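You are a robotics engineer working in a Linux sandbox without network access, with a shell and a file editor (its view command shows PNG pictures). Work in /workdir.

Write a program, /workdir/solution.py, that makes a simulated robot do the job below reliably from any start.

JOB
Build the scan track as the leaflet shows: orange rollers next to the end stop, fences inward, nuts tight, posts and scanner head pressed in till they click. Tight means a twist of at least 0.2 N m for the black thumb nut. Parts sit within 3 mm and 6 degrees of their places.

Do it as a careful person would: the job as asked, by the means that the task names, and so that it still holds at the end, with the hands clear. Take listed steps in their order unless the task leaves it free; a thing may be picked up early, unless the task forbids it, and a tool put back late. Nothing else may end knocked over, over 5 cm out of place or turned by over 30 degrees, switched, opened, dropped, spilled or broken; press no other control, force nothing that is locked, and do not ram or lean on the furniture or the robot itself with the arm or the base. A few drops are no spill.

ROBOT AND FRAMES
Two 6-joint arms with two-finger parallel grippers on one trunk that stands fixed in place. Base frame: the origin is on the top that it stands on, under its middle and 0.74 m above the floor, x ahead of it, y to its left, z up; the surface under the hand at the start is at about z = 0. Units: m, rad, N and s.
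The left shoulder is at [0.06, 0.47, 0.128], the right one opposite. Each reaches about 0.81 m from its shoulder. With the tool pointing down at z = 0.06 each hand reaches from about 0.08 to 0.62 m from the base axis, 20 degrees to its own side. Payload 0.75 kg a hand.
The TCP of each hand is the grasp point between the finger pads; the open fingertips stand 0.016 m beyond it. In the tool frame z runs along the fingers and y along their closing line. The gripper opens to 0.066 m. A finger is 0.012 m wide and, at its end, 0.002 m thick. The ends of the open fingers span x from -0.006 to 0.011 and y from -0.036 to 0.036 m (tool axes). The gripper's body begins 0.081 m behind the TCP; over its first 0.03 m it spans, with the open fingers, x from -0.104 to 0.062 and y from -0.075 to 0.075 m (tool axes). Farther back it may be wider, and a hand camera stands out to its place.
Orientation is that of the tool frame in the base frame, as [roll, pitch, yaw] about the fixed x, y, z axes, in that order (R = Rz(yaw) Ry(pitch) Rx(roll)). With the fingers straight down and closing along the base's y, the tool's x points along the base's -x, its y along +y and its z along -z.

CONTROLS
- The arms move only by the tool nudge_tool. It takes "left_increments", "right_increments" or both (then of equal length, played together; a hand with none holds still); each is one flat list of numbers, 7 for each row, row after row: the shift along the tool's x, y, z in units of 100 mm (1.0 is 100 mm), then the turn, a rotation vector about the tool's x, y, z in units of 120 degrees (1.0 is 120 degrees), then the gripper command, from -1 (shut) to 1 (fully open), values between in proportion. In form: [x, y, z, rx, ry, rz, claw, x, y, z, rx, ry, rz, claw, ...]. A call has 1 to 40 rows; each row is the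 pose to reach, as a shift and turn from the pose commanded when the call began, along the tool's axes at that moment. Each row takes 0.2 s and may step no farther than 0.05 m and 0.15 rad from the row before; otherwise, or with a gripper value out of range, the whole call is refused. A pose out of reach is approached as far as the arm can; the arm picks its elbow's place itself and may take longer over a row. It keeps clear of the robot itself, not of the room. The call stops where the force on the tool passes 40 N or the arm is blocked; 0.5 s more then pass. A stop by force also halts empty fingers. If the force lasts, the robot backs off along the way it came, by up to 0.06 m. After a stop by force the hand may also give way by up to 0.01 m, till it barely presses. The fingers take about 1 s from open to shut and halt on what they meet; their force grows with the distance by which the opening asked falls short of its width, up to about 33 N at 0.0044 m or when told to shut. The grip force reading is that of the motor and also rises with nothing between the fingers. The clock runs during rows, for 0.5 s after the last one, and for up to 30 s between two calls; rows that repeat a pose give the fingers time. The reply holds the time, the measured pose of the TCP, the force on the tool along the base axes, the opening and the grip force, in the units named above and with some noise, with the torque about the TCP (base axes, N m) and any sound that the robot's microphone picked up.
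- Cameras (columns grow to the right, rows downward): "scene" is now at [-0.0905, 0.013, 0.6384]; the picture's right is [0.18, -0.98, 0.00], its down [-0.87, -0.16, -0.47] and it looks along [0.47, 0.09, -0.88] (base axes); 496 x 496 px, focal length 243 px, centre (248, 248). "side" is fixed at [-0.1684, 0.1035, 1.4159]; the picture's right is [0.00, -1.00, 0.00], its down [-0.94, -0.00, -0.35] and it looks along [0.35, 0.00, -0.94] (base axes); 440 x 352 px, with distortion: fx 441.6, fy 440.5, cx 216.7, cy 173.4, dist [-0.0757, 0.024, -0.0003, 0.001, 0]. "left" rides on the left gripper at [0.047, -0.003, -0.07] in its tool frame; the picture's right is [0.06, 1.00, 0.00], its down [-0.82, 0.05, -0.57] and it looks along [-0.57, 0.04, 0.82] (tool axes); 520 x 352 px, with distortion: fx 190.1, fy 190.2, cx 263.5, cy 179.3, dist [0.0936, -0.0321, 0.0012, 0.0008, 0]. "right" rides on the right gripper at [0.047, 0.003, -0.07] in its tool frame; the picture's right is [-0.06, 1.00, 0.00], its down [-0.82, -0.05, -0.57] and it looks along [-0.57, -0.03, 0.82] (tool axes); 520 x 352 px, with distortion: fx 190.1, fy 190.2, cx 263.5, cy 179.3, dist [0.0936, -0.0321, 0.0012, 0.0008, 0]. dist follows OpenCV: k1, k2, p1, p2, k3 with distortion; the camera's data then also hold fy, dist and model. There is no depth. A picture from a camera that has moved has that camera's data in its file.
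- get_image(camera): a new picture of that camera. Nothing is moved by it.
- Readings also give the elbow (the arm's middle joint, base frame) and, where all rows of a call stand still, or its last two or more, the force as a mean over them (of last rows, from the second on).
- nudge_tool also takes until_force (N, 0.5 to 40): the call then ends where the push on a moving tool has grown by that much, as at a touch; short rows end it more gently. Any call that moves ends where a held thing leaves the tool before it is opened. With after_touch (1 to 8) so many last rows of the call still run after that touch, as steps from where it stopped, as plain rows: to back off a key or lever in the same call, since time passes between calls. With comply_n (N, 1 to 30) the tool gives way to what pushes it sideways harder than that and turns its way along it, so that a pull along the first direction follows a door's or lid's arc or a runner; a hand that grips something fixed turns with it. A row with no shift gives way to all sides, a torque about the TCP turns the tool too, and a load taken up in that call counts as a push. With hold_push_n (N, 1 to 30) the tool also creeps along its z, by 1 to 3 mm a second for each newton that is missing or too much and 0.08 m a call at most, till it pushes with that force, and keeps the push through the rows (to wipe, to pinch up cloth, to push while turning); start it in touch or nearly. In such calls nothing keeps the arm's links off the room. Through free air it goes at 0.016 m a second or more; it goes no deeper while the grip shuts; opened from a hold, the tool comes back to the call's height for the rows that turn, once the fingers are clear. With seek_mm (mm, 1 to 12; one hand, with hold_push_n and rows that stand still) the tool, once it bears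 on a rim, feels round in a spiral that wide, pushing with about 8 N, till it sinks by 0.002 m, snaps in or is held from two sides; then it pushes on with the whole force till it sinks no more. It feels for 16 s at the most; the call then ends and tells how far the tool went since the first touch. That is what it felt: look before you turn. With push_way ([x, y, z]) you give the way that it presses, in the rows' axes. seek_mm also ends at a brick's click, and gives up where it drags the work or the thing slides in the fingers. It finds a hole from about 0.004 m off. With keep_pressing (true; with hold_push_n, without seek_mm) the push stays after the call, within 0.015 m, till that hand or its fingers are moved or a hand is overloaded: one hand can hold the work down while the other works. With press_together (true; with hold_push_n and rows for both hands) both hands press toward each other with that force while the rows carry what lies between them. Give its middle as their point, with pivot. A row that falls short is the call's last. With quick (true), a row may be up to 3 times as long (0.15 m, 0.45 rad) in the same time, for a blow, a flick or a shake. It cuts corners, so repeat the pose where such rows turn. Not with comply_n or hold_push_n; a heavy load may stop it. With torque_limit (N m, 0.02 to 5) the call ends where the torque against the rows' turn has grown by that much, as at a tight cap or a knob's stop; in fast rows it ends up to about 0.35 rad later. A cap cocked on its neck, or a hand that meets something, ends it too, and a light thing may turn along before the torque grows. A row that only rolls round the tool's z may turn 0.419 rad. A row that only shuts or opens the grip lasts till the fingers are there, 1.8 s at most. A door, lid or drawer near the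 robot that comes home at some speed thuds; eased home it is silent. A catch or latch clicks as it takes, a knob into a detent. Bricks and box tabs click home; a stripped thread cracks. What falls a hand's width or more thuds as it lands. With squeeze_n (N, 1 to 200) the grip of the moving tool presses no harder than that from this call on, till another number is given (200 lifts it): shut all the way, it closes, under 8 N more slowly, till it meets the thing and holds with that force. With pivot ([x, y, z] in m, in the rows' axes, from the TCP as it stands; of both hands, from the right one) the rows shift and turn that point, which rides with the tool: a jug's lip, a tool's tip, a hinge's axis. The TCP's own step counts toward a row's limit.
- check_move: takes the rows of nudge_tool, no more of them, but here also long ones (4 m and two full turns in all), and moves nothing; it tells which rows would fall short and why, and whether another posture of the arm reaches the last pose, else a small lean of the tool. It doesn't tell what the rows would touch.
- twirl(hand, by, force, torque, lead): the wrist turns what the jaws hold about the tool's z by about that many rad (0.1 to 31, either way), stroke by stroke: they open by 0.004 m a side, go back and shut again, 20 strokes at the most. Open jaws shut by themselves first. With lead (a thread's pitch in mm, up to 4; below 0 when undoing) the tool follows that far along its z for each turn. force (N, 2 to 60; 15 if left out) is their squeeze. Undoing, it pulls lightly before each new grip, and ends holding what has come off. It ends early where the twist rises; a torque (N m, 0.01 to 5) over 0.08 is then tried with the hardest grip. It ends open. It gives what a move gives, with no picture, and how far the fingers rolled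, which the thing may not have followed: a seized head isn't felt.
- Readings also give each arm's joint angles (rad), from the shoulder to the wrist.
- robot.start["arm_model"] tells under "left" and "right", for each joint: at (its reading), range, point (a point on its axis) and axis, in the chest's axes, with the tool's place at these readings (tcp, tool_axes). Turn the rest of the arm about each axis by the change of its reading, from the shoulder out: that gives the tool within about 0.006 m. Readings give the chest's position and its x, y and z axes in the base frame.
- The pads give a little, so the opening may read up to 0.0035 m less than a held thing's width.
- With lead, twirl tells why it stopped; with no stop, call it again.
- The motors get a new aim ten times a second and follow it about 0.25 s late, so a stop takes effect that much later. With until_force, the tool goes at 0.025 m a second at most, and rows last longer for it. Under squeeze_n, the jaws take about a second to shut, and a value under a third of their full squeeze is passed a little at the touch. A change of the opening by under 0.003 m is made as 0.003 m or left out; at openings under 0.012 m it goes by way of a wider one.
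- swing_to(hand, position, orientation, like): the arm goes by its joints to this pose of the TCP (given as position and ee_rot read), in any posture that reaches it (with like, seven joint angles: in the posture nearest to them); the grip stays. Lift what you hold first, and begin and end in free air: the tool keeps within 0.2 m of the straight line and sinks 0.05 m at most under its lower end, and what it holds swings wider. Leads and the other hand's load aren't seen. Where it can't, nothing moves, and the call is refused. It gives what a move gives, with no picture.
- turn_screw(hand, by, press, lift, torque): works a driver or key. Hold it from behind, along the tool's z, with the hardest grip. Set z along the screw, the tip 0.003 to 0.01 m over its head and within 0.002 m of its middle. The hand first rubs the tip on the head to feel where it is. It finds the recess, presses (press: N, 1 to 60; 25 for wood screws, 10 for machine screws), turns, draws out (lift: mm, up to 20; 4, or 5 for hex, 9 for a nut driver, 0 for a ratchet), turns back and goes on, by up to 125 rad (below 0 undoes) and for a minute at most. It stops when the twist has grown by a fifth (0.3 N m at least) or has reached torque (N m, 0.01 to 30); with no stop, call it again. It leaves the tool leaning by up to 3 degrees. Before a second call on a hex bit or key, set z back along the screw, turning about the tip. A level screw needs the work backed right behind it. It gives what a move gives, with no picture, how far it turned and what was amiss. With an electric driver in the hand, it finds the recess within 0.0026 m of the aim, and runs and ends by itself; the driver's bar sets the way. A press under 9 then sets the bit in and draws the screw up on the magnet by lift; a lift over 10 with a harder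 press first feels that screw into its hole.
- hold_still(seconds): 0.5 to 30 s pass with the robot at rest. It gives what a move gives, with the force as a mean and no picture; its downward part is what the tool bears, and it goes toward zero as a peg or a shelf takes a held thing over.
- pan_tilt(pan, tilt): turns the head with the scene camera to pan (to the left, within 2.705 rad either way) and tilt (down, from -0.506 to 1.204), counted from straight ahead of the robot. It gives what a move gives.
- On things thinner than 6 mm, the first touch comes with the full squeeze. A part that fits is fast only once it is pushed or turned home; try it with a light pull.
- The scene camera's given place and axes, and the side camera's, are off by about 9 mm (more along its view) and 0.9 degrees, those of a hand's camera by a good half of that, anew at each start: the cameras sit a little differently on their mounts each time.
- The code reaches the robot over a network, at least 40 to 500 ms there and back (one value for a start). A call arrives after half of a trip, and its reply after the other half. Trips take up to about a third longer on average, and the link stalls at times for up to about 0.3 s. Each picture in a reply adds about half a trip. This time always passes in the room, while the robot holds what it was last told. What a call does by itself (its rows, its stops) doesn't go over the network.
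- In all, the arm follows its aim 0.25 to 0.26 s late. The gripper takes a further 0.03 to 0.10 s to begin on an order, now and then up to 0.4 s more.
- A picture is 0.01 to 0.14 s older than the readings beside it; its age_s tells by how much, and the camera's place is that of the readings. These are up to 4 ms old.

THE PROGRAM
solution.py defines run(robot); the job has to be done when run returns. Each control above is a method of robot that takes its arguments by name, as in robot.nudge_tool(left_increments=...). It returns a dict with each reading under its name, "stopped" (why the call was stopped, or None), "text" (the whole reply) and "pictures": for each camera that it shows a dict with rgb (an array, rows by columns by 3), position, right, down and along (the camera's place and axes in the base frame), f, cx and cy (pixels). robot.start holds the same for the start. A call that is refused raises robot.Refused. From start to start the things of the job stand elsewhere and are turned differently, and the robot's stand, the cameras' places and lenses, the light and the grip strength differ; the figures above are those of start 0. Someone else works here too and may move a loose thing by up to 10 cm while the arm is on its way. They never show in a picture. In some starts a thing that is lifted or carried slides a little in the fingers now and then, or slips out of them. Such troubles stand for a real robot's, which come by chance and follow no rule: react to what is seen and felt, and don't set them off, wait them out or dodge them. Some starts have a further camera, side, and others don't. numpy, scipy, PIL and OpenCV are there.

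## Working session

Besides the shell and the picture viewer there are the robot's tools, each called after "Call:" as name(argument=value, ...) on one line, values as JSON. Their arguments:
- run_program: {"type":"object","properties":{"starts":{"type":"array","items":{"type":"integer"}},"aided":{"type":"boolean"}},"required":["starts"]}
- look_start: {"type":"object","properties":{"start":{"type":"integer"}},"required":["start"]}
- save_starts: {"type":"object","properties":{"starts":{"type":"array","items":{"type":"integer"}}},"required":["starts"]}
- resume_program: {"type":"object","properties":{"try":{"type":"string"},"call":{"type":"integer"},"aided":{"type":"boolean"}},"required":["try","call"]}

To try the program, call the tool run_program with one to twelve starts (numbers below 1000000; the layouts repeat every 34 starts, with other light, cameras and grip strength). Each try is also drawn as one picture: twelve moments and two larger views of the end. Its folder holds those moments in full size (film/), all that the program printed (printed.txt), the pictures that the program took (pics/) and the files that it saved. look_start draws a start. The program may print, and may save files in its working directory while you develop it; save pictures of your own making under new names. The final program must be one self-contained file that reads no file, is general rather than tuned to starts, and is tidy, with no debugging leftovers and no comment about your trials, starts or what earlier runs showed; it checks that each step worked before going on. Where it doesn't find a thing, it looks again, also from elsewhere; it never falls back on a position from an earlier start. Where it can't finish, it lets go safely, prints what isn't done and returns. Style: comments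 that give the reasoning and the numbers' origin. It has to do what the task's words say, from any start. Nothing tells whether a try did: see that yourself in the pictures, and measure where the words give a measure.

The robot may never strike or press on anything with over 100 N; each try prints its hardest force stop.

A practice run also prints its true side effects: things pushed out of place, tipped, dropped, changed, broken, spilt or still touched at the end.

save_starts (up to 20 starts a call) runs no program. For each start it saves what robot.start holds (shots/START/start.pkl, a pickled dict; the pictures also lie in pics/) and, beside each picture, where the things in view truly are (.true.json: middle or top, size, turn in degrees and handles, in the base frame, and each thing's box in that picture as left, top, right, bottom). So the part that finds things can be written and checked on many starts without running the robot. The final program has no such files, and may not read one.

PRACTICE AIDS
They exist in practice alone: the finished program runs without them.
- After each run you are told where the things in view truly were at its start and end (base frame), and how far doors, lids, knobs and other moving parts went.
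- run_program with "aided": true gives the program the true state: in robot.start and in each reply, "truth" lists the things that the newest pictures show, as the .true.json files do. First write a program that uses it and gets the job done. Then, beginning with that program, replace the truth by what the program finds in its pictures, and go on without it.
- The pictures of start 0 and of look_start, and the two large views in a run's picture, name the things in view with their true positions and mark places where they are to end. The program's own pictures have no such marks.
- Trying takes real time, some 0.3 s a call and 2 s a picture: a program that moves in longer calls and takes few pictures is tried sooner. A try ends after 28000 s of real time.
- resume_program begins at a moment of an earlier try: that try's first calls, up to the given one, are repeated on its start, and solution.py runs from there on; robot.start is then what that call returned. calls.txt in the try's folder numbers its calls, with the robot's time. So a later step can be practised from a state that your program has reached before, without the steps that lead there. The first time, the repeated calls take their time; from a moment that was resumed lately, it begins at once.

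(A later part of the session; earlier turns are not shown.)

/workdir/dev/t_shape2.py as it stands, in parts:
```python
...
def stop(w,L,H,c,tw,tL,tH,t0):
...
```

View /workdir/view/a.png

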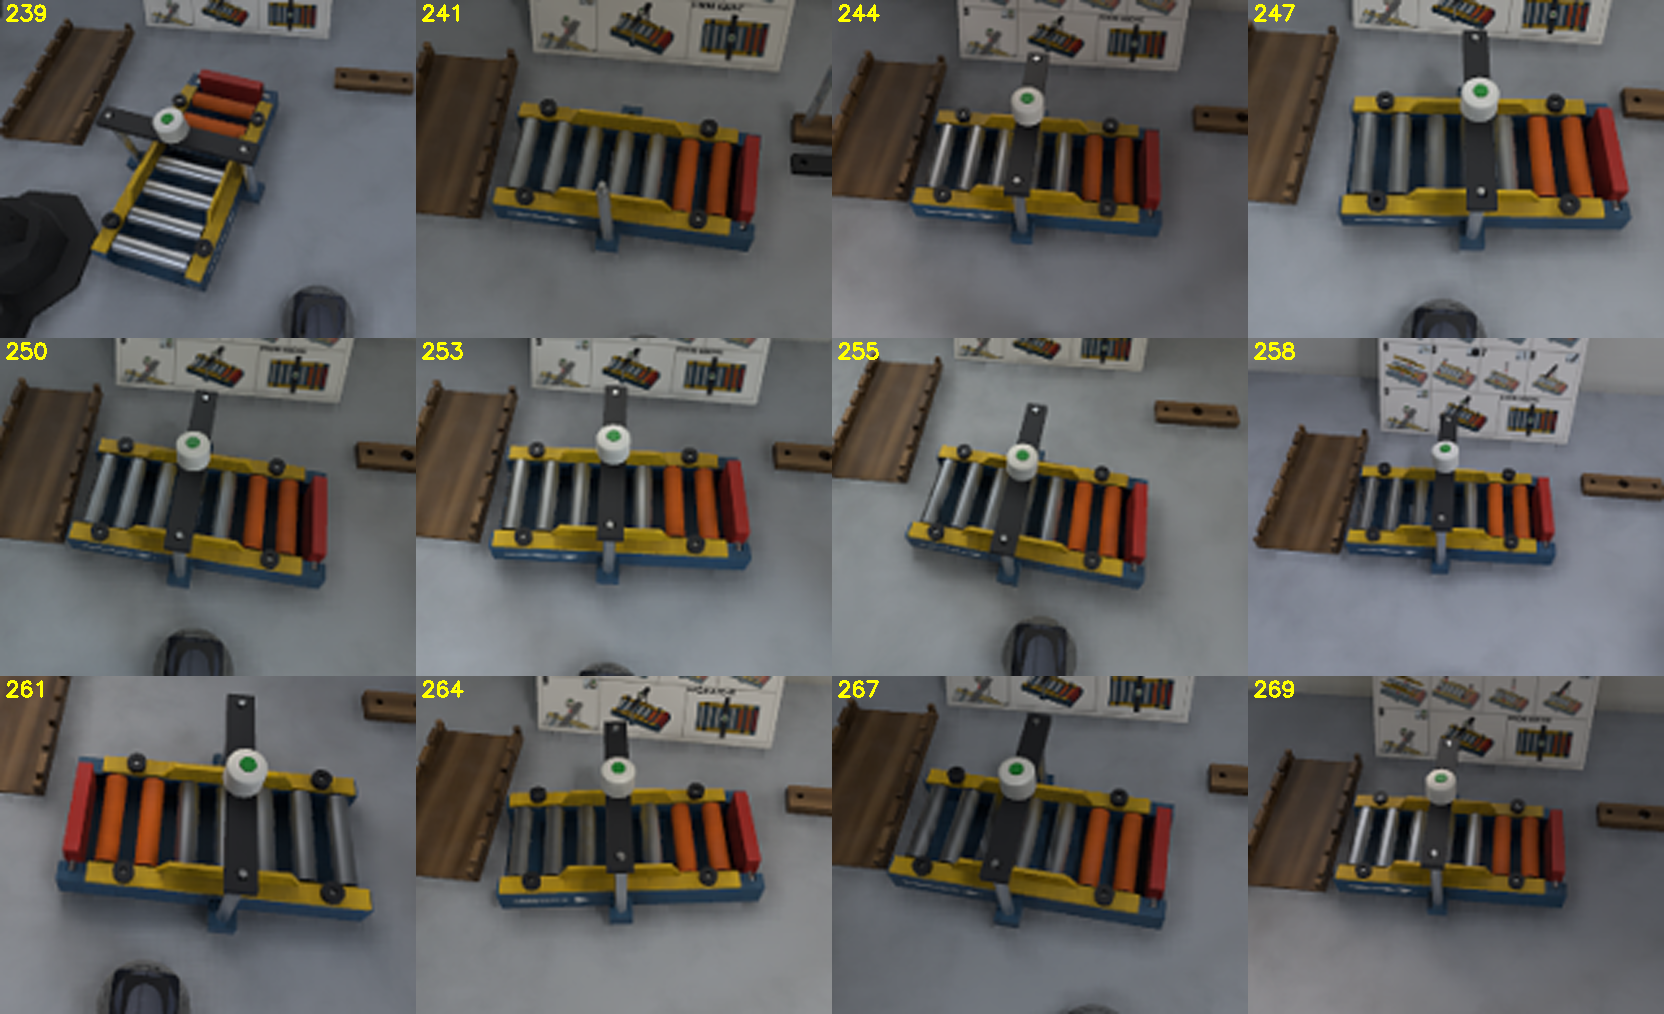

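Call:
run_program(starts=[241,280,282,283,285,290,293,294,297,299,300,302])

```text
start 241: the program ran to its end; ended at 1875 s after 1142 calls; force stops 0; side effects: none; picture: runs/035_start241/film.png
truly, at the start (base frame, m): track frame middle [0.295, 0.048, 0.03], turned -93.0 degrees; steel roller middle [0.228, 0.34, 0.024], turned 180.0 degrees; steel roller middle [0.318, 0.34, 0.024], turned 0.0 degrees; steel roller middle [0.366, 0.34, 0.024], turned 180.0 degrees; steel roller middle [0.456, 0.34, 0.024], turned 0.0 degrees; steel roller middle [0.504, 0.34, 0.024], turned 180.0 degrees; brake roller middle [0.272, 0.34, 0.024], turned 0.0 degrees; brake roller middle [0.41, 0.34, 0.024], turned 0.0 degrees; end stop middle [0.547, -0.293, 0.033], turned -6.0 degrees; guide rail middle [0.466, 0.042, 0.015], turned -93.0 degrees; guide rail middle [0.516, 0.055, 0.015], turned -90.0 degrees; arch beam middle [0.36, -0.32, 0.008], turned -87.0 degrees; black thumb nut middle [0.217, -0.22, 0.007], turned -51.0 degrees; black thumb nut middle [0.068, -0.257, 0.007], turned 34.0 degrees; black thumb nut middle [0.265, -0.187, 0.007], turned 80.0 degrees; black thumb nut middle [0.301, -0.258, 0.007], turned -133.0 degrees
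truly, at the end (base frame, m): track frame middle [0.295, 0.047, 0.03], turned -93.0 degrees; steel roller middle [0.293, 0.015, 0.038], turned -93.0 degrees; steel roller middle [0.298, 0.11, 0.038], turned 87.0 degrees; steel roller middle [0.295, 0.062, 0.038], turned -93.0 degrees; steel roller middle [0.303, 0.206, 0.038], turned -93.0 degrees; steel roller middle [0.301, 0.158, 0.038], turned 87.0 degrees; brake roller middle [0.289, -0.082, 0.038], turned 87.0 degrees; brake roller middle [0.291, -0.034, 0.038], turned 87.0 degrees; end stop middle [0.285, -0.121, 0.04], turned -93.0 degrees; guide rail middle [0.22, 0.066, 0.06], turned -93.0 degrees; guide rail middle [0.371, 0.057, 0.06], turned 87.0 degrees; arch beam middle [0.297, 0.061, 0.155], turned 177.0 degrees; black thumb nut middle [0.365, -0.062, 0.058], turned 99.0 degrees; black thumb nut middle [0.227, 0.187, 0.058], turned 18.0 degrees; black thumb nut middle [0.378, 0.178, 0.058], turned 170.0 degrees; black thumb nut middle [0.213, -0.053, 0.058], turned 82.0 degrees
the nut is not where it was; trying again
the nut was not found; trying again
the scan track is built

start 280: the program ran to its end; ended at 1810 s after 1021 calls; force stops 0; side effects: none; picture: runs/035_start280/film.png
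truly, at the start (base frame, m): track frame middle [0.233, -0.047, 0.03], turned -94.0 degrees; steel roller middle [0.178, 0.24, 0.024], turned 180.0 degrees; steel roller middle [0.268, 0.24, 0.024], turned 0.0 degrees; steel roller middle [0.316, 0.24, 0.024], turned 180.0 degrees; steel roller middle [0.406, 0.24, 0.024], turned 0.0 degrees; steel roller middle [0.454, 0.24, 0.024], turned 180.0 degrees; brake roller middle [0.222, 0.24, 0.024], turned 0.0 degrees; brake roller middle [0.36, 0.24, 0.024], turned 0.0 degrees; end stop middle [0.498, -0.404, 0.033], turned 64.0 degrees; guide rail middle [0.406, -0.061, 0.015], turned -93.0 degrees; guide rail middle [0.462, -0.03, 0.015], turned -91.0 degrees; arch beam middle [0.343, -0.537, 0.008], turned -177.0 degrees; black thumb nut middle [0.024, -0.299, 0.007], turned 82.0 degrees; black thumb nut middle [0.135, -0.293, 0.007], turned -162.0 degrees; black thumb nut middle [0.213, -0.3, 0.007], turned -171.0 degrees; black thumb nut middle [0.305, -0.349, 0.007], turned 101.0 degrees
truly, at the end (base frame, m): track frame middle [0.233, -0.047, 0.03], turned -94.0 degrees; steel roller middle [0.241, 0.064, 0.038], turned -94.0 degrees; steel roller middle [0.234, -0.032, 0.038], turned 86.0 degrees; steel roller middle [0.245, 0.112, 0.038], turned -94.0 degrees; steel roller middle [0.237, 0.016, 0.038], turned 86.0 degrees; steel roller middle [0.232, -0.08, 0.038], turned -94.0 degrees; brake roller middle [0.223, -0.176, 0.038], turned -94.0 degrees; brake roller middle [0.227, -0.128, 0.038], turned 86.0 degrees; end stop middle [0.221, -0.215, 0.04], turned 86.0 degrees; guide rail middle [0.159, -0.027, 0.06], turned -94.0 degrees; guide rail middle [0.31, -0.038, 0.06], turned 86.0 degrees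; arch beam middle [0.235, -0.032, 0.155], turned 176.0 degrees; black thumb nut middle [0.301, -0.157, 0.058], turned -175.0 degrees; black thumb nut middle [0.318, 0.082, 0.058], turned 16.0 degrees; black thumb nut middle [0.166, 0.093, 0.058], turned -156.0 degrees; black thumb nut middle [0.149, -0.146, 0.058], turned -142.0 degrees
the right arm was stopped on its way: stopped in row 10 (right hand): the held thing left the tool; the commanded pose is now the measured one; trying again
the scan track is built

start 282: the program ran to its end; ended at 1627 s after 974 calls; force stops 0; side effects: none; picture: runs/035_start282/film.png
truly, at the start (base frame, m): track frame middle [0.3, 0.14, 0.03], turned -90.0 degrees; steel roller middle [0.228, 0.44, 0.024], turned -180.0 degrees; steel roller middle [0.318, 0.44, 0.024], turned 0.0 degrees; steel roller middle [0.366, 0.44, 0.024], turned -180.0 degrees; steel roller middle [0.456, 0.44, 0.024], turned 0.0 degrees; steel roller middle [0.504, 0.44, 0.024], turned -180.0 degrees; brake roller middle [0.272, 0.44, 0.024], turned 0.0 degrees; brake roller middle [0.41, 0.44, 0.024], turned 0.0 degrees; end stop middle [0.483, -0.22, 0.033], turned 6.0 degrees; guide rail middle [0.462, 0.117, 0.015], turned -93.0 degrees; guide rail middle [0.516, 0.155, 0.015], turned -90.0 degrees; arch beam middle [0.347, -0.23, 0.008], turned -83.0 degrees; black thumb nut middle [0.107, 0.087, 0.007], turned -141.0 degrees; black thumb nut middle [0.197, -0.11, 0.007], turned -176.0 degrees; black thumb nut middle [0.263, -0.083, 0.007], turned 97.0 degrees; black thumb nut middle [0.253, -0.221, 0.007], turned 158.0 degrees
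truly, at the end (base frame, m): track frame middle [0.299, 0.141, 0.03], turned -90.0 degrees; steel roller middle [0.298, 0.3, 0.038], turned -90.0 degrees; steel roller middle [0.299, 0.252, 0.038], turned 90.0 degrees; steel roller middle [0.3, 0.204, 0.038], turned -90.0 degrees; steel roller middle [0.3, 0.108, 0.038], turned 90.0 degrees; steel roller middle [0.3, 0.156, 0.038], turned -90.0 degrees; brake roller middle [0.299, 0.06, 0.038], turned 90.0 degrees; brake roller middle [0.299, 0.012, 0.038], turned 90.0 degrees; end stop middle [0.301, -0.029, 0.04], turned 90.0 degrees; guide rail middle [0.223, 0.156, 0.06], turned -90.0 degrees; guide rail middle [0.375, 0.155, 0.06], turned 90.0 degrees; arch beam middle [0.3, 0.157, 0.155], turned 0.0 degrees; black thumb nut middle [0.375, 0.276, 0.058], turned 125.0 degrees; black thumb nut middle [0.376, 0.036, 0.058], turned -80.0 degrees; black thumb nut middle [0.224, 0.036, 0.058], turned 166.0 degrees; black thumb nut middle [0.223, 0.276, 0.058], turned 11.0 degrees
the scan track is built

start 283: the program ran to its end; ended at 1642 s after 991 calls; force stops 0; side effects: none; picture: runs/035_start283/film.png
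truly, at the start (base frame, m): track frame middle [0.292, 0.095, 0.03], turned -92.0 degrees; steel roller middle [0.228, 0.39, 0.024], turned -180.0 degrees; steel roller middle [0.318, 0.39, 0.024], turned 0.0 degrees; steel roller middle [0.366, 0.39, 0.024], turned -180.0 degrees; steel roller middle [0.456, 0.39, 0.024], turned 0.0 degrees; steel roller middle [0.504, 0.39, 0.024], turned -180.0 degrees; brake roller middle [0.272, 0.39, 0.024], turned 0.0 degrees; brake roller middle [0.41, 0.39, 0.024], turned 0.0 degrees; end stop middle [0.547, -0.228, 0.033], turned -29.0 degrees; guide rail middle [0.474, 0.133, 0.015], turned -90.0 degrees; guide rail middle [0.516, 0.105, 0.015], turned -90.0 degrees; arch beam middle [0.145, -0.309, 0.008], turned -164.0 degrees; black thumb nut middle [0.129, -0.119, 0.007], turned -150.0 degrees; black thumb nut middle [0.122, -0.199, 0.007], turned 69.0 degrees; black thumb nut middle [0.188, -0.142, 0.007], turned 118.0 degrees; black thumb nut middle [0.214, -0.201, 0.007], turned 122.0 degrees
truly, at the end (base frame, m): track frame middle [0.292, 0.096, 0.03], turned -92.0 degrees; steel roller middle [0.296, 0.254, 0.038], turned 88.0 degrees; steel roller middle [0.295, 0.207, 0.038], turned 88.0 degrees; steel roller middle [0.294, 0.159, 0.038], turned -92.0 degrees; steel roller middle [0.293, 0.11, 0.038], turned 88.0 degrees; steel roller middle [0.291, 0.062, 0.038], turned -92.0 degrees; brake roller middle [0.289, 0.015, 0.038], turned 88.0 degrees; brake roller middle [0.288, -0.034, 0.038], turned 88.0 degrees; end stop middle [0.287, -0.073, 0.04], turned -92.0 degrees; guide rail middle [0.217, 0.114, 0.06], turned -92.0 degrees; guide rail middle [0.369, 0.108, 0.06], turned 88.0 degrees;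 arch beam middle [0.293, 0.112, 0.155], turned 178.0 degrees; black thumb nut middle [0.221, 0.233, 0.058], turned -60.0 degrees; black thumb nut middle [0.365, -0.012, 0.058], turned -39.0 degrees; black thumb nut middle [0.213, -0.007, 0.058], turned -22.0 degrees; black thumb nut middle [0.373, 0.228, 0.058], turned 84.0 degrees
the scan track is built

start 285: the program ran to its end; ended at 1861 s after 1079 calls; force stops 0; side effects: none; picture: runs/035_start285/film.png
truly, at the start (base frame, m): track frame middle [0.195, 0.083, 0.03], turned 95.0 degrees; steel roller middle [0.228, 0.39, 0.024], turned 180.0 degrees; steel roller middle [0.318, 0.39, 0.024], turned 0.0 degrees; steel roller middle [0.366, 0.39, 0.024], turned 180.0 degrees; steel roller middle [0.456, 0.39, 0.024], turned 0.0 degrees; steel roller middle [0.504, 0.39, 0.024], turned 180.0 degrees; brake roller middle [0.272, 0.39, 0.024], turned 0.0 degrees; brake roller middle [0.41, 0.39, 0.024], turned 0.0 degrees; end stop middle [0.521, -0.251, 0.033], turned 5.0 degrees; guide rail middle [0.414, 0.122, 0.015], turned -72.0 degrees; guide rail middle [0.516, 0.105, 0.015], turned -90.0 degrees; arch beam middle [0.365, -0.369, 0.008], turned 180.0 degrees; black thumb nut middle [0.298, -0.262, 0.007], turned 125.0 degrees; black thumb nut middle [0.149, -0.211, 0.007], turned -80.0 degrees; black thumb nut middle [0.358, -0.192, 0.007], turned 90.0 degrees; black thumb nut middle [0.227, -0.199, 0.007], turned 153.0 degrees
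truly, at the end (base frame, m): track frame middle [0.195, 0.082, 0.03], turned 95.0 degrees; steel roller middle [0.192, 0.116, 0.038], turned -85.0 degrees; steel roller middle [0.2, 0.019, 0.038], turned 95.0 degrees; steel roller middle [0.195, 0.067, 0.038], turned -86.0 degrees; steel roller middle [0.204, -0.028, 0.038], turned 95.0 degrees; steel roller middle [0.208, -0.076, 0.038], turned -85.0 degrees; brake roller middle [0.188, 0.162, 0.038], turned -85.0 degrees; brake roller middle [0.184, 0.211, 0.038], turned 95.0 degrees; end stop middle [0.181, 0.251, 0.04], turned 95.0 degrees; guide rail middle [0.12, 0.06, 0.06], turned -85.0 degrees; guide rail middle [0.272, 0.073, 0.06], turned 95.0 degrees; arch beam middle [0.196, 0.066, 0.155], turned -175.0 degrees; black thumb nut middle [0.282, -0.046, 0.058], turned -74.0 degrees; black thumb nut middle [0.262, 0.193, 0.058], turned 122.0 degrees; black thumb nut middle [0.13, -0.059, 0.058], turned 94.0 degrees; black thumb nut middle [0.111, 0.181, 0.058], turned 164.0 degrees
the nut is not where it was; trying again
no clear way for the right arm; trying again
the scan track is built

start 290: the program ran to its end; ended at 1563 s after 973 calls; force stops 0; side effects: none; picture: runs/035_start290/film.png
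truly, at the start (base frame, m): track frame middle [0.3, -0.06, 0.03], turned -90.0 degrees; steel roller middle [0.228, 0.24, 0.024], turned 180.0 degrees; steel roller middle [0.318, 0.24, 0.024], turned 0.0 degrees; steel roller middle [0.366, 0.24, 0.024], turned 180.0 degrees; steel roller middle [0.456, 0.24, 0.024], turned 0.0 degrees; steel roller middle [0.504, 0.24, 0.024], turned 180.0 degrees; brake roller middle [0.272, 0.24, 0.024], turned 0.0 degrees; brake roller middle [0.41, 0.24, 0.024], turned 0.0 degrees; end stop middle [0.547, -0.389, 0.033], turned -47.0 degrees; guide rail middle [0.463, -0.029, 0.015], turned -88.0 degrees; guide rail middle [0.516, -0.045, 0.015], turned -90.0 degrees; arch beam middle [0.344, -0.401, 0.008], turned -84.0 degrees; black thumb nut middle [0.113, -0.248, 0.007], turned 180.0 degrees; black thumb nut middle [0.172, -0.278, 0.007], turned 14.0 degrees; black thumb nut middle [0.269, -0.319, 0.007], turned 126.0 degrees; black thumb nut middle [0.279, -0.375, 0.007], turned 75.0 degrees
truly, at the end (base frame, m): track frame middle [0.298, -0.06, 0.03], turned -90.0 degrees; steel roller middle [0.3, 0.002, 0.038], turned -90.0 degrees; steel roller middle [0.298, -0.046, 0.038], turned 90.0 degrees; steel roller middle [0.299, 0.05, 0.038], turned -90.0 degrees; steel roller middle [0.3, 0.098, 0.038], turned 90.0 degrees; steel roller middle [0.298, -0.093, 0.038], turned -90.0 degrees; brake roller middle [0.296, -0.189, 0.038], turned -90.0 degrees; brake roller middle [0.299, -0.141, 0.038], turned -90.0 degrees; end stop middle [0.297, -0.229, 0.04], turned -90.0 degrees; guide rail middle [0.223, -0.044, 0.06], turned -90.0 degrees; guide rail middle [0.374, -0.045, 0.06], turned 90.0 degrees; arch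 beam middle [0.298, -0.045, 0.155], turned 0.0 degrees; black thumb nut middle [0.222, -0.165, 0.058], turned 173.0 degrees; black thumb nut middle [0.223, 0.075, 0.058], turned 9.0 degrees; black thumb nut middle [0.375, 0.074, 0.058], turned 82.0 degrees; black thumb nut middle [0.374, -0.166, 0.058], turned -48.0 degrees
the scan track is built

start 293: the program ran to its end; ended at 1753 s after 953 calls; force stops 1, the hardest at 40 N; side effects: none; picture: runs/035_start293/film.png
truly, at the start (base frame, m): track frame middle [0.298, 0.012, 0.03], turned -89.0 degrees; steel roller middle [0.228, 0.29, 0.024], turned -180.0 degrees; steel roller middle [0.318, 0.29, 0.024], turned 0.0 degrees; steel roller middle [0.366, 0.29, 0.024], turned -180.0 degrees; steel roller middle [0.456, 0.29, 0.024], turned 0.0 degrees; steel roller middle [0.504, 0.29, 0.024], turned -180.0 degrees; brake roller middle [0.272, 0.29, 0.024], turned 0.0 degrees; brake roller middle [0.41, 0.29, 0.024], turned 0.0 degrees; end stop middle [0.557, -0.325, 0.033], turned 176.0 degrees; guide rail middle [0.46, -0.006, 0.015], turned -86.0 degrees; guide rail middle [0.511, -0.002, 0.015], turned -90.0 degrees; arch beam middle [0.49, -0.486, 0.008], turned -12.0 degrees; black thumb nut middle [0.129, -0.22, 0.007], turned -128.0 degrees; black thumb nut middle [0.155, -0.289, 0.007], turned 173.0 degrees; black thumb nut middle [0.182, -0.231, 0.007], turned 150.0 degrees; black thumb nut middle [0.347, -0.212, 0.007], turned 83.0 degrees
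truly, at the end (base frame, m): track frame middle [0.298, 0.012, 0.03], turned -89.0 degrees; steel roller middle [0.296, 0.124, 0.038], turned -89.0 degrees; steel roller middle [0.297, 0.028, 0.038], turned 91.0 degrees; steel roller middle [0.299, -0.021, 0.038], turned -89.0 degrees; steel roller middle [0.297, 0.171, 0.038], turned 91.0 degrees; steel roller middle [0.296, 0.076, 0.038], turned -89.0 degrees; brake roller middle [0.3, -0.117, 0.038], turned -89.0 degrees; brake roller middle [0.299, -0.069, 0.038], turned 91.0 degrees; end stop middle [0.3, -0.156, 0.04], turned 91.0 degrees; guide rail middle [0.221, 0.027, 0.06], turned -90.0 degrees; guide rail middle [0.374, 0.027, 0.06], turned 91.0 degrees; arch beam middle [0.298, 0.028, 0.155], turned -180.0 degrees; black thumb nut middle [0.375, -0.092, 0.058], turned 31.0 degrees; black thumb nut middle [0.221, 0.146, 0.058], turned -14.0 degrees; black thumb nut middle [0.223, -0.094, 0.058], turned -57.0 degrees; black thumb nut middle [0.373, 0.148, 0.058], turned 45.0 degrees
the scan track is built

start 294: the program ran to its end; ended at 1544 s after 675 calls; force stops 0; side effects: none; picture: runs/035_start294/film.png
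truly, at the start (base frame, m): track frame middle [0.335, 0.012, 0.03], turned -90.0 degrees; steel roller middle [0.278, 0.29, 0.024], turned 180.0 degrees; steel roller middle [0.368, 0.29, 0.024], turned 0.0 degrees; steel roller middle [0.416, 0.29, 0.024], turned 180.0 degrees; steel roller middle [0.506, 0.29, 0.024], turned 0.0 degrees; steel roller middle [0.554, 0.29, 0.024], turned 180.0 degrees; brake roller middle [0.322, 0.29, 0.024], turned 0.0 degrees; brake roller middle [0.46, 0.29, 0.024], turned 0.0 degrees; end stop middle [0.566, -0.323, 0.033], turned 5.0 degrees; guide rail middle [0.501, 0.009, 0.015], turned -86.0 degrees; guide rail middle [0.566, 0.005, 0.015], turned -90.0 degrees; arch beam middle [0.396, -0.359, 0.008], turned -89.0 degrees; black thumb nut middle [0.19, -0.313, 0.007], turned -168.0 degrees; black thumb nut middle [0.149, -0.218, 0.007], turned -94.0 degrees; black thumb nut middle [0.233, -0.266, 0.007], turned 78.0 degrees; black thumb nut middle [0.328, -0.362, 0.007], turned 78.0 degrees
truly, at the end (base frame, m): track frame middle [0.334, 0.012, 0.03], turned -90.0 degrees; steel roller middle [0.335, 0.075, 0.038], turned -90.0 degrees; steel roller middle [0.335, -0.021, 0.038], turned 90.0 degrees; steel roller middle [0.336, 0.027, 0.038], turned -90.0 degrees; steel roller middle [0.335, 0.123, 0.038], turned 90.0 degrees; steel roller middle [0.336, 0.17, 0.038], turned 90.0 degrees; brake roller middle [0.333, -0.116, 0.038], turned -90.0 degrees; brake roller middle [0.333, -0.07, 0.038], turned 90.0 degrees; end stop middle [0.608, -0.32, 0.01], turned 2.0 degrees; guide rail middle [0.501, 0.009, 0.015], turned -86.0 degrees; guide rail middle [0.566, 0.005, 0.015], turned -90.0 degrees; arch beam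 middle [0.396, -0.359, 0.008], turned -89.0 degrees; black thumb nut middle [0.19, -0.313, 0.007], turned -168.0 degrees; black thumb nut middle [0.149, -0.218, 0.007], turned -94.0 degrees; black thumb nut middle [0.233, -0.266, 0.007], turned 78.0 degrees; black thumb nut middle [0.328, -0.362, 0.007], turned 78.0 degrees
the right arm was stopped on its way: stopped in row 4 (right hand): the held thing left the tool; the commanded pose is now the measured one; trying again
the end stop was not found; trying again
the end stop was not found; trying again
the end stop is not where it was; trying again
the end stop was not found; trying again
the fingers missed the end stop; trying again
stopped: the end stop is not where it was. Not done: end stop, rail, rail, nut, nut, nut, nut, post, post, beam, scanner head

start 297: the program ran to its end; ended at 1675 s after 1004 calls; force stops 0; side effects: none; picture: runs/035_start297/film.png
truly, at the start (base frame, m): track frame middle [0.283, 0.134, 0.03], turned -93.0 degrees; steel roller middle [0.228, 0.44, 0.024], turned -180.0 degrees; steel roller middle [0.318, 0.44, 0.024], turned 0.0 degrees; steel roller middle [0.366, 0.44, 0.024], turned -180.0 degrees; steel roller middle [0.456, 0.44, 0.024], turned 0.0 degrees; steel roller middle [0.504, 0.44, 0.024], turned -180.0 degrees; brake roller middle [0.272, 0.44, 0.024], turned 0.0 degrees; brake roller middle [0.41, 0.44, 0.024], turned 0.0 degrees; end stop middle [0.551, -0.215, 0.033], turned -6.0 degrees; guide rail middle [0.468, 0.153, 0.015], turned -88.0 degrees; guide rail middle [0.516, 0.155, 0.015], turned -90.0 degrees; arch beam middle [0.35, -0.231, 0.008], turned -96.0 degrees; black thumb nut middle [0.198, -0.152, 0.007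], turned 4.0 degrees; black thumb nut middle [0.084, -0.196, 0.007], turned -76.0 degrees; black thumb nut middle [0.185, -0.101, 0.007], turned 103.0 degrees; black thumb nut middle [0.249, -0.121, 0.007], turned 91.0 degrees
truly, at the end (base frame, m): track frame middle [0.282, 0.134, 0.03], turned -93.0 degrees; steel roller middle [0.29, 0.294, 0.038], turned -93.0 degrees; steel roller middle [0.281, 0.101, 0.038], turned -93.0 degrees; steel roller middle [0.288, 0.245, 0.038], turned 87.0 degrees; steel roller middle [0.284, 0.15, 0.038], turned -93.0 degrees; steel roller middle [0.287, 0.198, 0.038], turned 87.0 degrees; brake roller middle [0.277, 0.005, 0.038], turned -93.0 degrees; brake roller middle [0.278, 0.054, 0.038], turned -93.0 degrees; end stop middle [0.275, -0.034, 0.04], turned -93.0 degrees; guide rail middle [0.207, 0.153, 0.06], turned -93.0 degrees; guide rail middle [0.36, 0.145, 0.06], turned 87.0 degrees; arch beam middle [0.284, 0.15, 0.155], turned -3.0 degrees; black thumb nut middle [0.201, 0.033, 0.058], turned 23.0 degrees; black thumb nut middle [0.353, 0.026, 0.058], turned 34.0 degrees; black thumb nut middle [0.365, 0.265, 0.058], turned 141.0 degrees; black thumb nut middle [0.213, 0.273, 0.058], turned -9.0 degrees
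the scan track is built

start 299: the program ran to its end; ended at 1893 s after 1024 calls; force stops 0; side effects: none; picture: runs/035_start299/film.png
truly, at the start (base frame, m): track frame middle [0.354, -0.043, 0.03], turned -89.0 degrees; steel roller middle [0.278, 0.24, 0.024], turned -180.0 degrees; steel roller middle [0.368, 0.24, 0.024], turned 0.0 degrees; steel roller middle [0.416, 0.24, 0.024], turned -180.0 degrees; steel roller middle [0.506, 0.24, 0.024], turned 0.0 degrees; steel roller middle [0.554, 0.24, 0.024], turned -180.0 degrees; brake roller middle [0.322, 0.24, 0.024], turned 0.0 degrees; brake roller middle [0.46, 0.24, 0.024], turned 0.0 degrees; end stop middle [0.589, -0.438, 0.033], turned 165.0 degrees; guide rail middle [0.515, -0.027, 0.015], turned -91.0 degrees; guide rail middle [0.562, -0.036, 0.015], turned -91.0 degrees; arch beam middle [0.409, -0.431, 0.008], turned -93.0 degrees; black thumb nut middle [0.177, -0.212, 0.007], turned -136.0 degrees; black thumb nut middle [0.275, -0.344, 0.007], turned -180.0 degrees; black thumb nut middle [0.267, -0.266, 0.007], turned 73.0 degrees; black thumb nut middle [0.341, -0.374, 0.007], turned -22.0 degrees
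truly, at the end (base frame, m): track frame middle [0.353, -0.042, 0.03], turned -88.0 degrees; steel roller middle [0.349, 0.069, 0.038], turned -88.0 degrees; steel roller middle [0.347, 0.116, 0.038], turned 92.0 degrees; steel roller middle [0.35, 0.021, 0.038], turned -88.0 degrees; steel roller middle [0.352, -0.028, 0.038], turned 92.0 degrees; steel roller middle [0.355, -0.075, 0.038], turned -88.0 degrees; brake roller middle [0.357, -0.123, 0.038], turned -88.0 degrees; brake roller middle [0.358, -0.171, 0.038], turned -88.0 degrees; end stop middle [0.359, -0.211, 0.04], turned 92.0 degrees; guide rail middle [0.277, -0.029, 0.06], turned -88.0 degrees; guide rail middle [0.428, -0.024, 0.06], turned 93.0 degrees; arch beam middle [0.353, -0.027, 0.155], turned -178.0 degrees; black thumb nut middle [0.423, 0.095, 0.058], turned 43.0 degrees; black thumb nut middle [0.271, 0.09, 0.058], turned -23.0 degrees; black thumb nut middle [0.281, -0.15, 0.057], turned -126.0 degrees; black thumb nut middle [0.433, -0.144, 0.058], turned 21.0 degrees
the scan track is built

start 300: the program ran to its end; ended at 1723 s after 953 calls; force stops 0; side effects: none; picture: runs/035_start300/film.png
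truly, at the start (base frame, m): track frame middle [0.285, -0.057, 0.03], turned -83.0 degrees; steel roller middle [0.228, 0.24, 0.024], turned 180.0 degrees; steel roller middle [0.318, 0.24, 0.024], turned 0.0 degrees; steel roller middle [0.366, 0.24, 0.024], turned 180.0 degrees; steel roller middle [0.456, 0.24, 0.024], turned 0.0 degrees; steel roller middle [0.504, 0.24, 0.024], turned 180.0 degrees; brake roller middle [0.272, 0.24, 0.024], turned 0.0 degrees; brake roller middle [0.41, 0.24, 0.024], turned 0.0 degrees; end stop middle [0.524, -0.388, 0.033], turned 8.0 degrees; guide rail middle [0.462, -0.04, 0.015], turned -92.0 degrees; guide rail middle [0.516, -0.045, 0.015], turned -90.0 degrees; arch beam middle [0.349, -0.44, 0.008], turned 95.0 degrees; black thumb nut middle [0.098, -0.328, 0.007], turned 107.0 degrees; black thumb nut middle [0.228, -0.437, 0.007], turned 66.0 degrees; black thumb nut middle [0.291, -0.304, 0.007], turned 82.0 degrees; black thumb nut middle [0.236, -0.356, 0.007], turned 60.0 degrees
truly, at the end (base frame, m): track frame middle [0.285, -0.057, 0.03], turned -83.0 degrees; steel roller middle [0.279, 0.005, 0.038], turned -84.0 degrees; steel roller middle [0.272, 0.053, 0.038], turned 97.0 degrees; steel roller middle [0.267, 0.1, 0.038], turned -84.0 degrees; steel roller middle [0.289, -0.09, 0.038], turned 97.0 degrees; steel roller middle [0.284, -0.043, 0.038], turned -83.0 degrees; brake roller middle [0.295, -0.138, 0.038], turned -83.0 degrees; brake roller middle [0.302, -0.185, 0.038], turned -83.0 degrees; end stop middle [0.306, -0.224, 0.04], turned 97.0 degrees; guide rail middle [0.208, -0.051, 0.06], turned -83.0 degrees; guide rail middle [0.36, -0.033, 0.06], turned 97.0 degrees; arch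 beam middle [0.283, -0.043, 0.155], turned -174.0 degrees; black thumb nut middle [0.222, -0.17, 0.058], turned -148.0 degrees; black thumb nut middle [0.194, 0.068, 0.058], turned -70.0 degrees; black thumb nut middle [0.373, -0.153, 0.058], turned 93.0 degrees; black thumb nut middle [0.345, 0.085, 0.058], turned -173.0 degrees
the scan track is built

start 302: the program ran to its end; ended at 1961 s after 1037 calls; force stops 0; side effects: none; picture: runs/035_start302/film.png
truly, at the start (base frame, m): track frame middle [0.339, 0.049, 0.03], turned -92.0 degrees; steel roller middle [0.278, 0.34, 0.024], turned 180.0 degrees; steel roller middle [0.368, 0.34, 0.024], turned 0.0 degrees; steel roller middle [0.416, 0.34, 0.024], turned 180.0 degrees; steel roller middle [0.506, 0.34, 0.024], turned 0.0 degrees; steel roller middle [0.554, 0.34, 0.024], turned 180.0 degrees; brake roller middle [0.322, 0.34, 0.024], turned 0.0 degrees; brake roller middle [0.46, 0.34, 0.024], turned 0.0 degrees; end stop middle [0.639, -0.268, 0.033], turned 97.0 degrees; guide rail middle [0.522, 0.019, 0.015], turned -91.0 degrees; guide rail middle [0.566, 0.055, 0.015], turned -90.0 degrees; arch beam middle [0.377, -0.29, 0.008], turned -94.0 degrees; black thumb nut middle [0.163, -0.182, 0.007], turned 29.0 degrees; black thumb nut middle [0.197, -0.243, 0.007], turned 120.0 degrees; black thumb nut middle [0.275, -0.219, 0.007], turned -40.0 degrees; black thumb nut middle [0.303, -0.321, 0.007], turned 27.0 degrees
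truly, at the end (base frame, m): track frame middle [0.339, 0.05, 0.03], turned -92.0 degrees; steel roller middle [0.34, 0.112, 0.038], turned -92.0 degrees; steel roller middle [0.344, 0.209, 0.038], turned -92.0 degrees; steel roller middle [0.342, 0.16, 0.038], turned 88.0 degrees; steel roller middle [0.337, 0.016, 0.038], turned -92.0 degrees; steel roller middle [0.34, 0.065, 0.038], turned 88.0 degrees; brake roller middle [0.334, -0.079, 0.038], turned 88.0 degrees; brake roller middle [0.337, -0.031, 0.038], turned -92.0 degrees; end stop middle [0.334, -0.119, 0.04], turned 88.0 degrees; guide rail middle [0.264, 0.067, 0.06], turned -92.0 degrees; guide rail middle [0.416, 0.062, 0.06], turned 88.0 degrees; arch beam middle [0.34, 0.066, 0.155], turned -2.0 degrees; black thumb nut middle [0.411, -0.058, 0.058], turned 99.0 degrees; black thumb nut middle [0.259, -0.052, 0.058], turned -124.0 degrees; black thumb nut middle [0.268, 0.187, 0.058], turned -6.0 degrees; black thumb nut middle [0.42, 0.182, 0.058], turned 147.0 degrees
the nut is not where it was; trying again
the scan track is built
```

```bash
cd /workdir
cmp solution.py final_035.py && cmp solution.py runs/035_start294/solution.py && echo same; python3 - <<'EOF'
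import cv2,glob,numpy as np
ims=[]
for d in sorted(glob.glob('/workdir/runs/035_*')):
    im=cv2.imread(sorted(glob.glob(d+'/film/*.png'))[-1]); b=cv2.cvtColor(im,cv2.COLOR_BGR2HSV)
    m=((b[...,0]>18)&(b[...,0]<32)&(b[...,1]>150)&(b[...,2]>70)); ys,xs=np.nonzero(m); cx,cy=int(np.median(xs)),int(np.median(ys))
    x0,y0=max(cx-80,0),max(cy-75,0); c=cv2.resize(im[y0:y0+130,x0:x0+160],None,fx=2.6,fy=2.6,interpolation=cv2.INTER_CUBIC)
    cv2.putText(c,d.split('start')[1],(5,20),0,.7,(0,255,255),2); ims.append(c)
cv2.imwrite('/workdir/view/a.png',np.vstack([np.hstack(ims[i:i+4]) for i in (0,4,8)]))
EOF
```

```text
same
```

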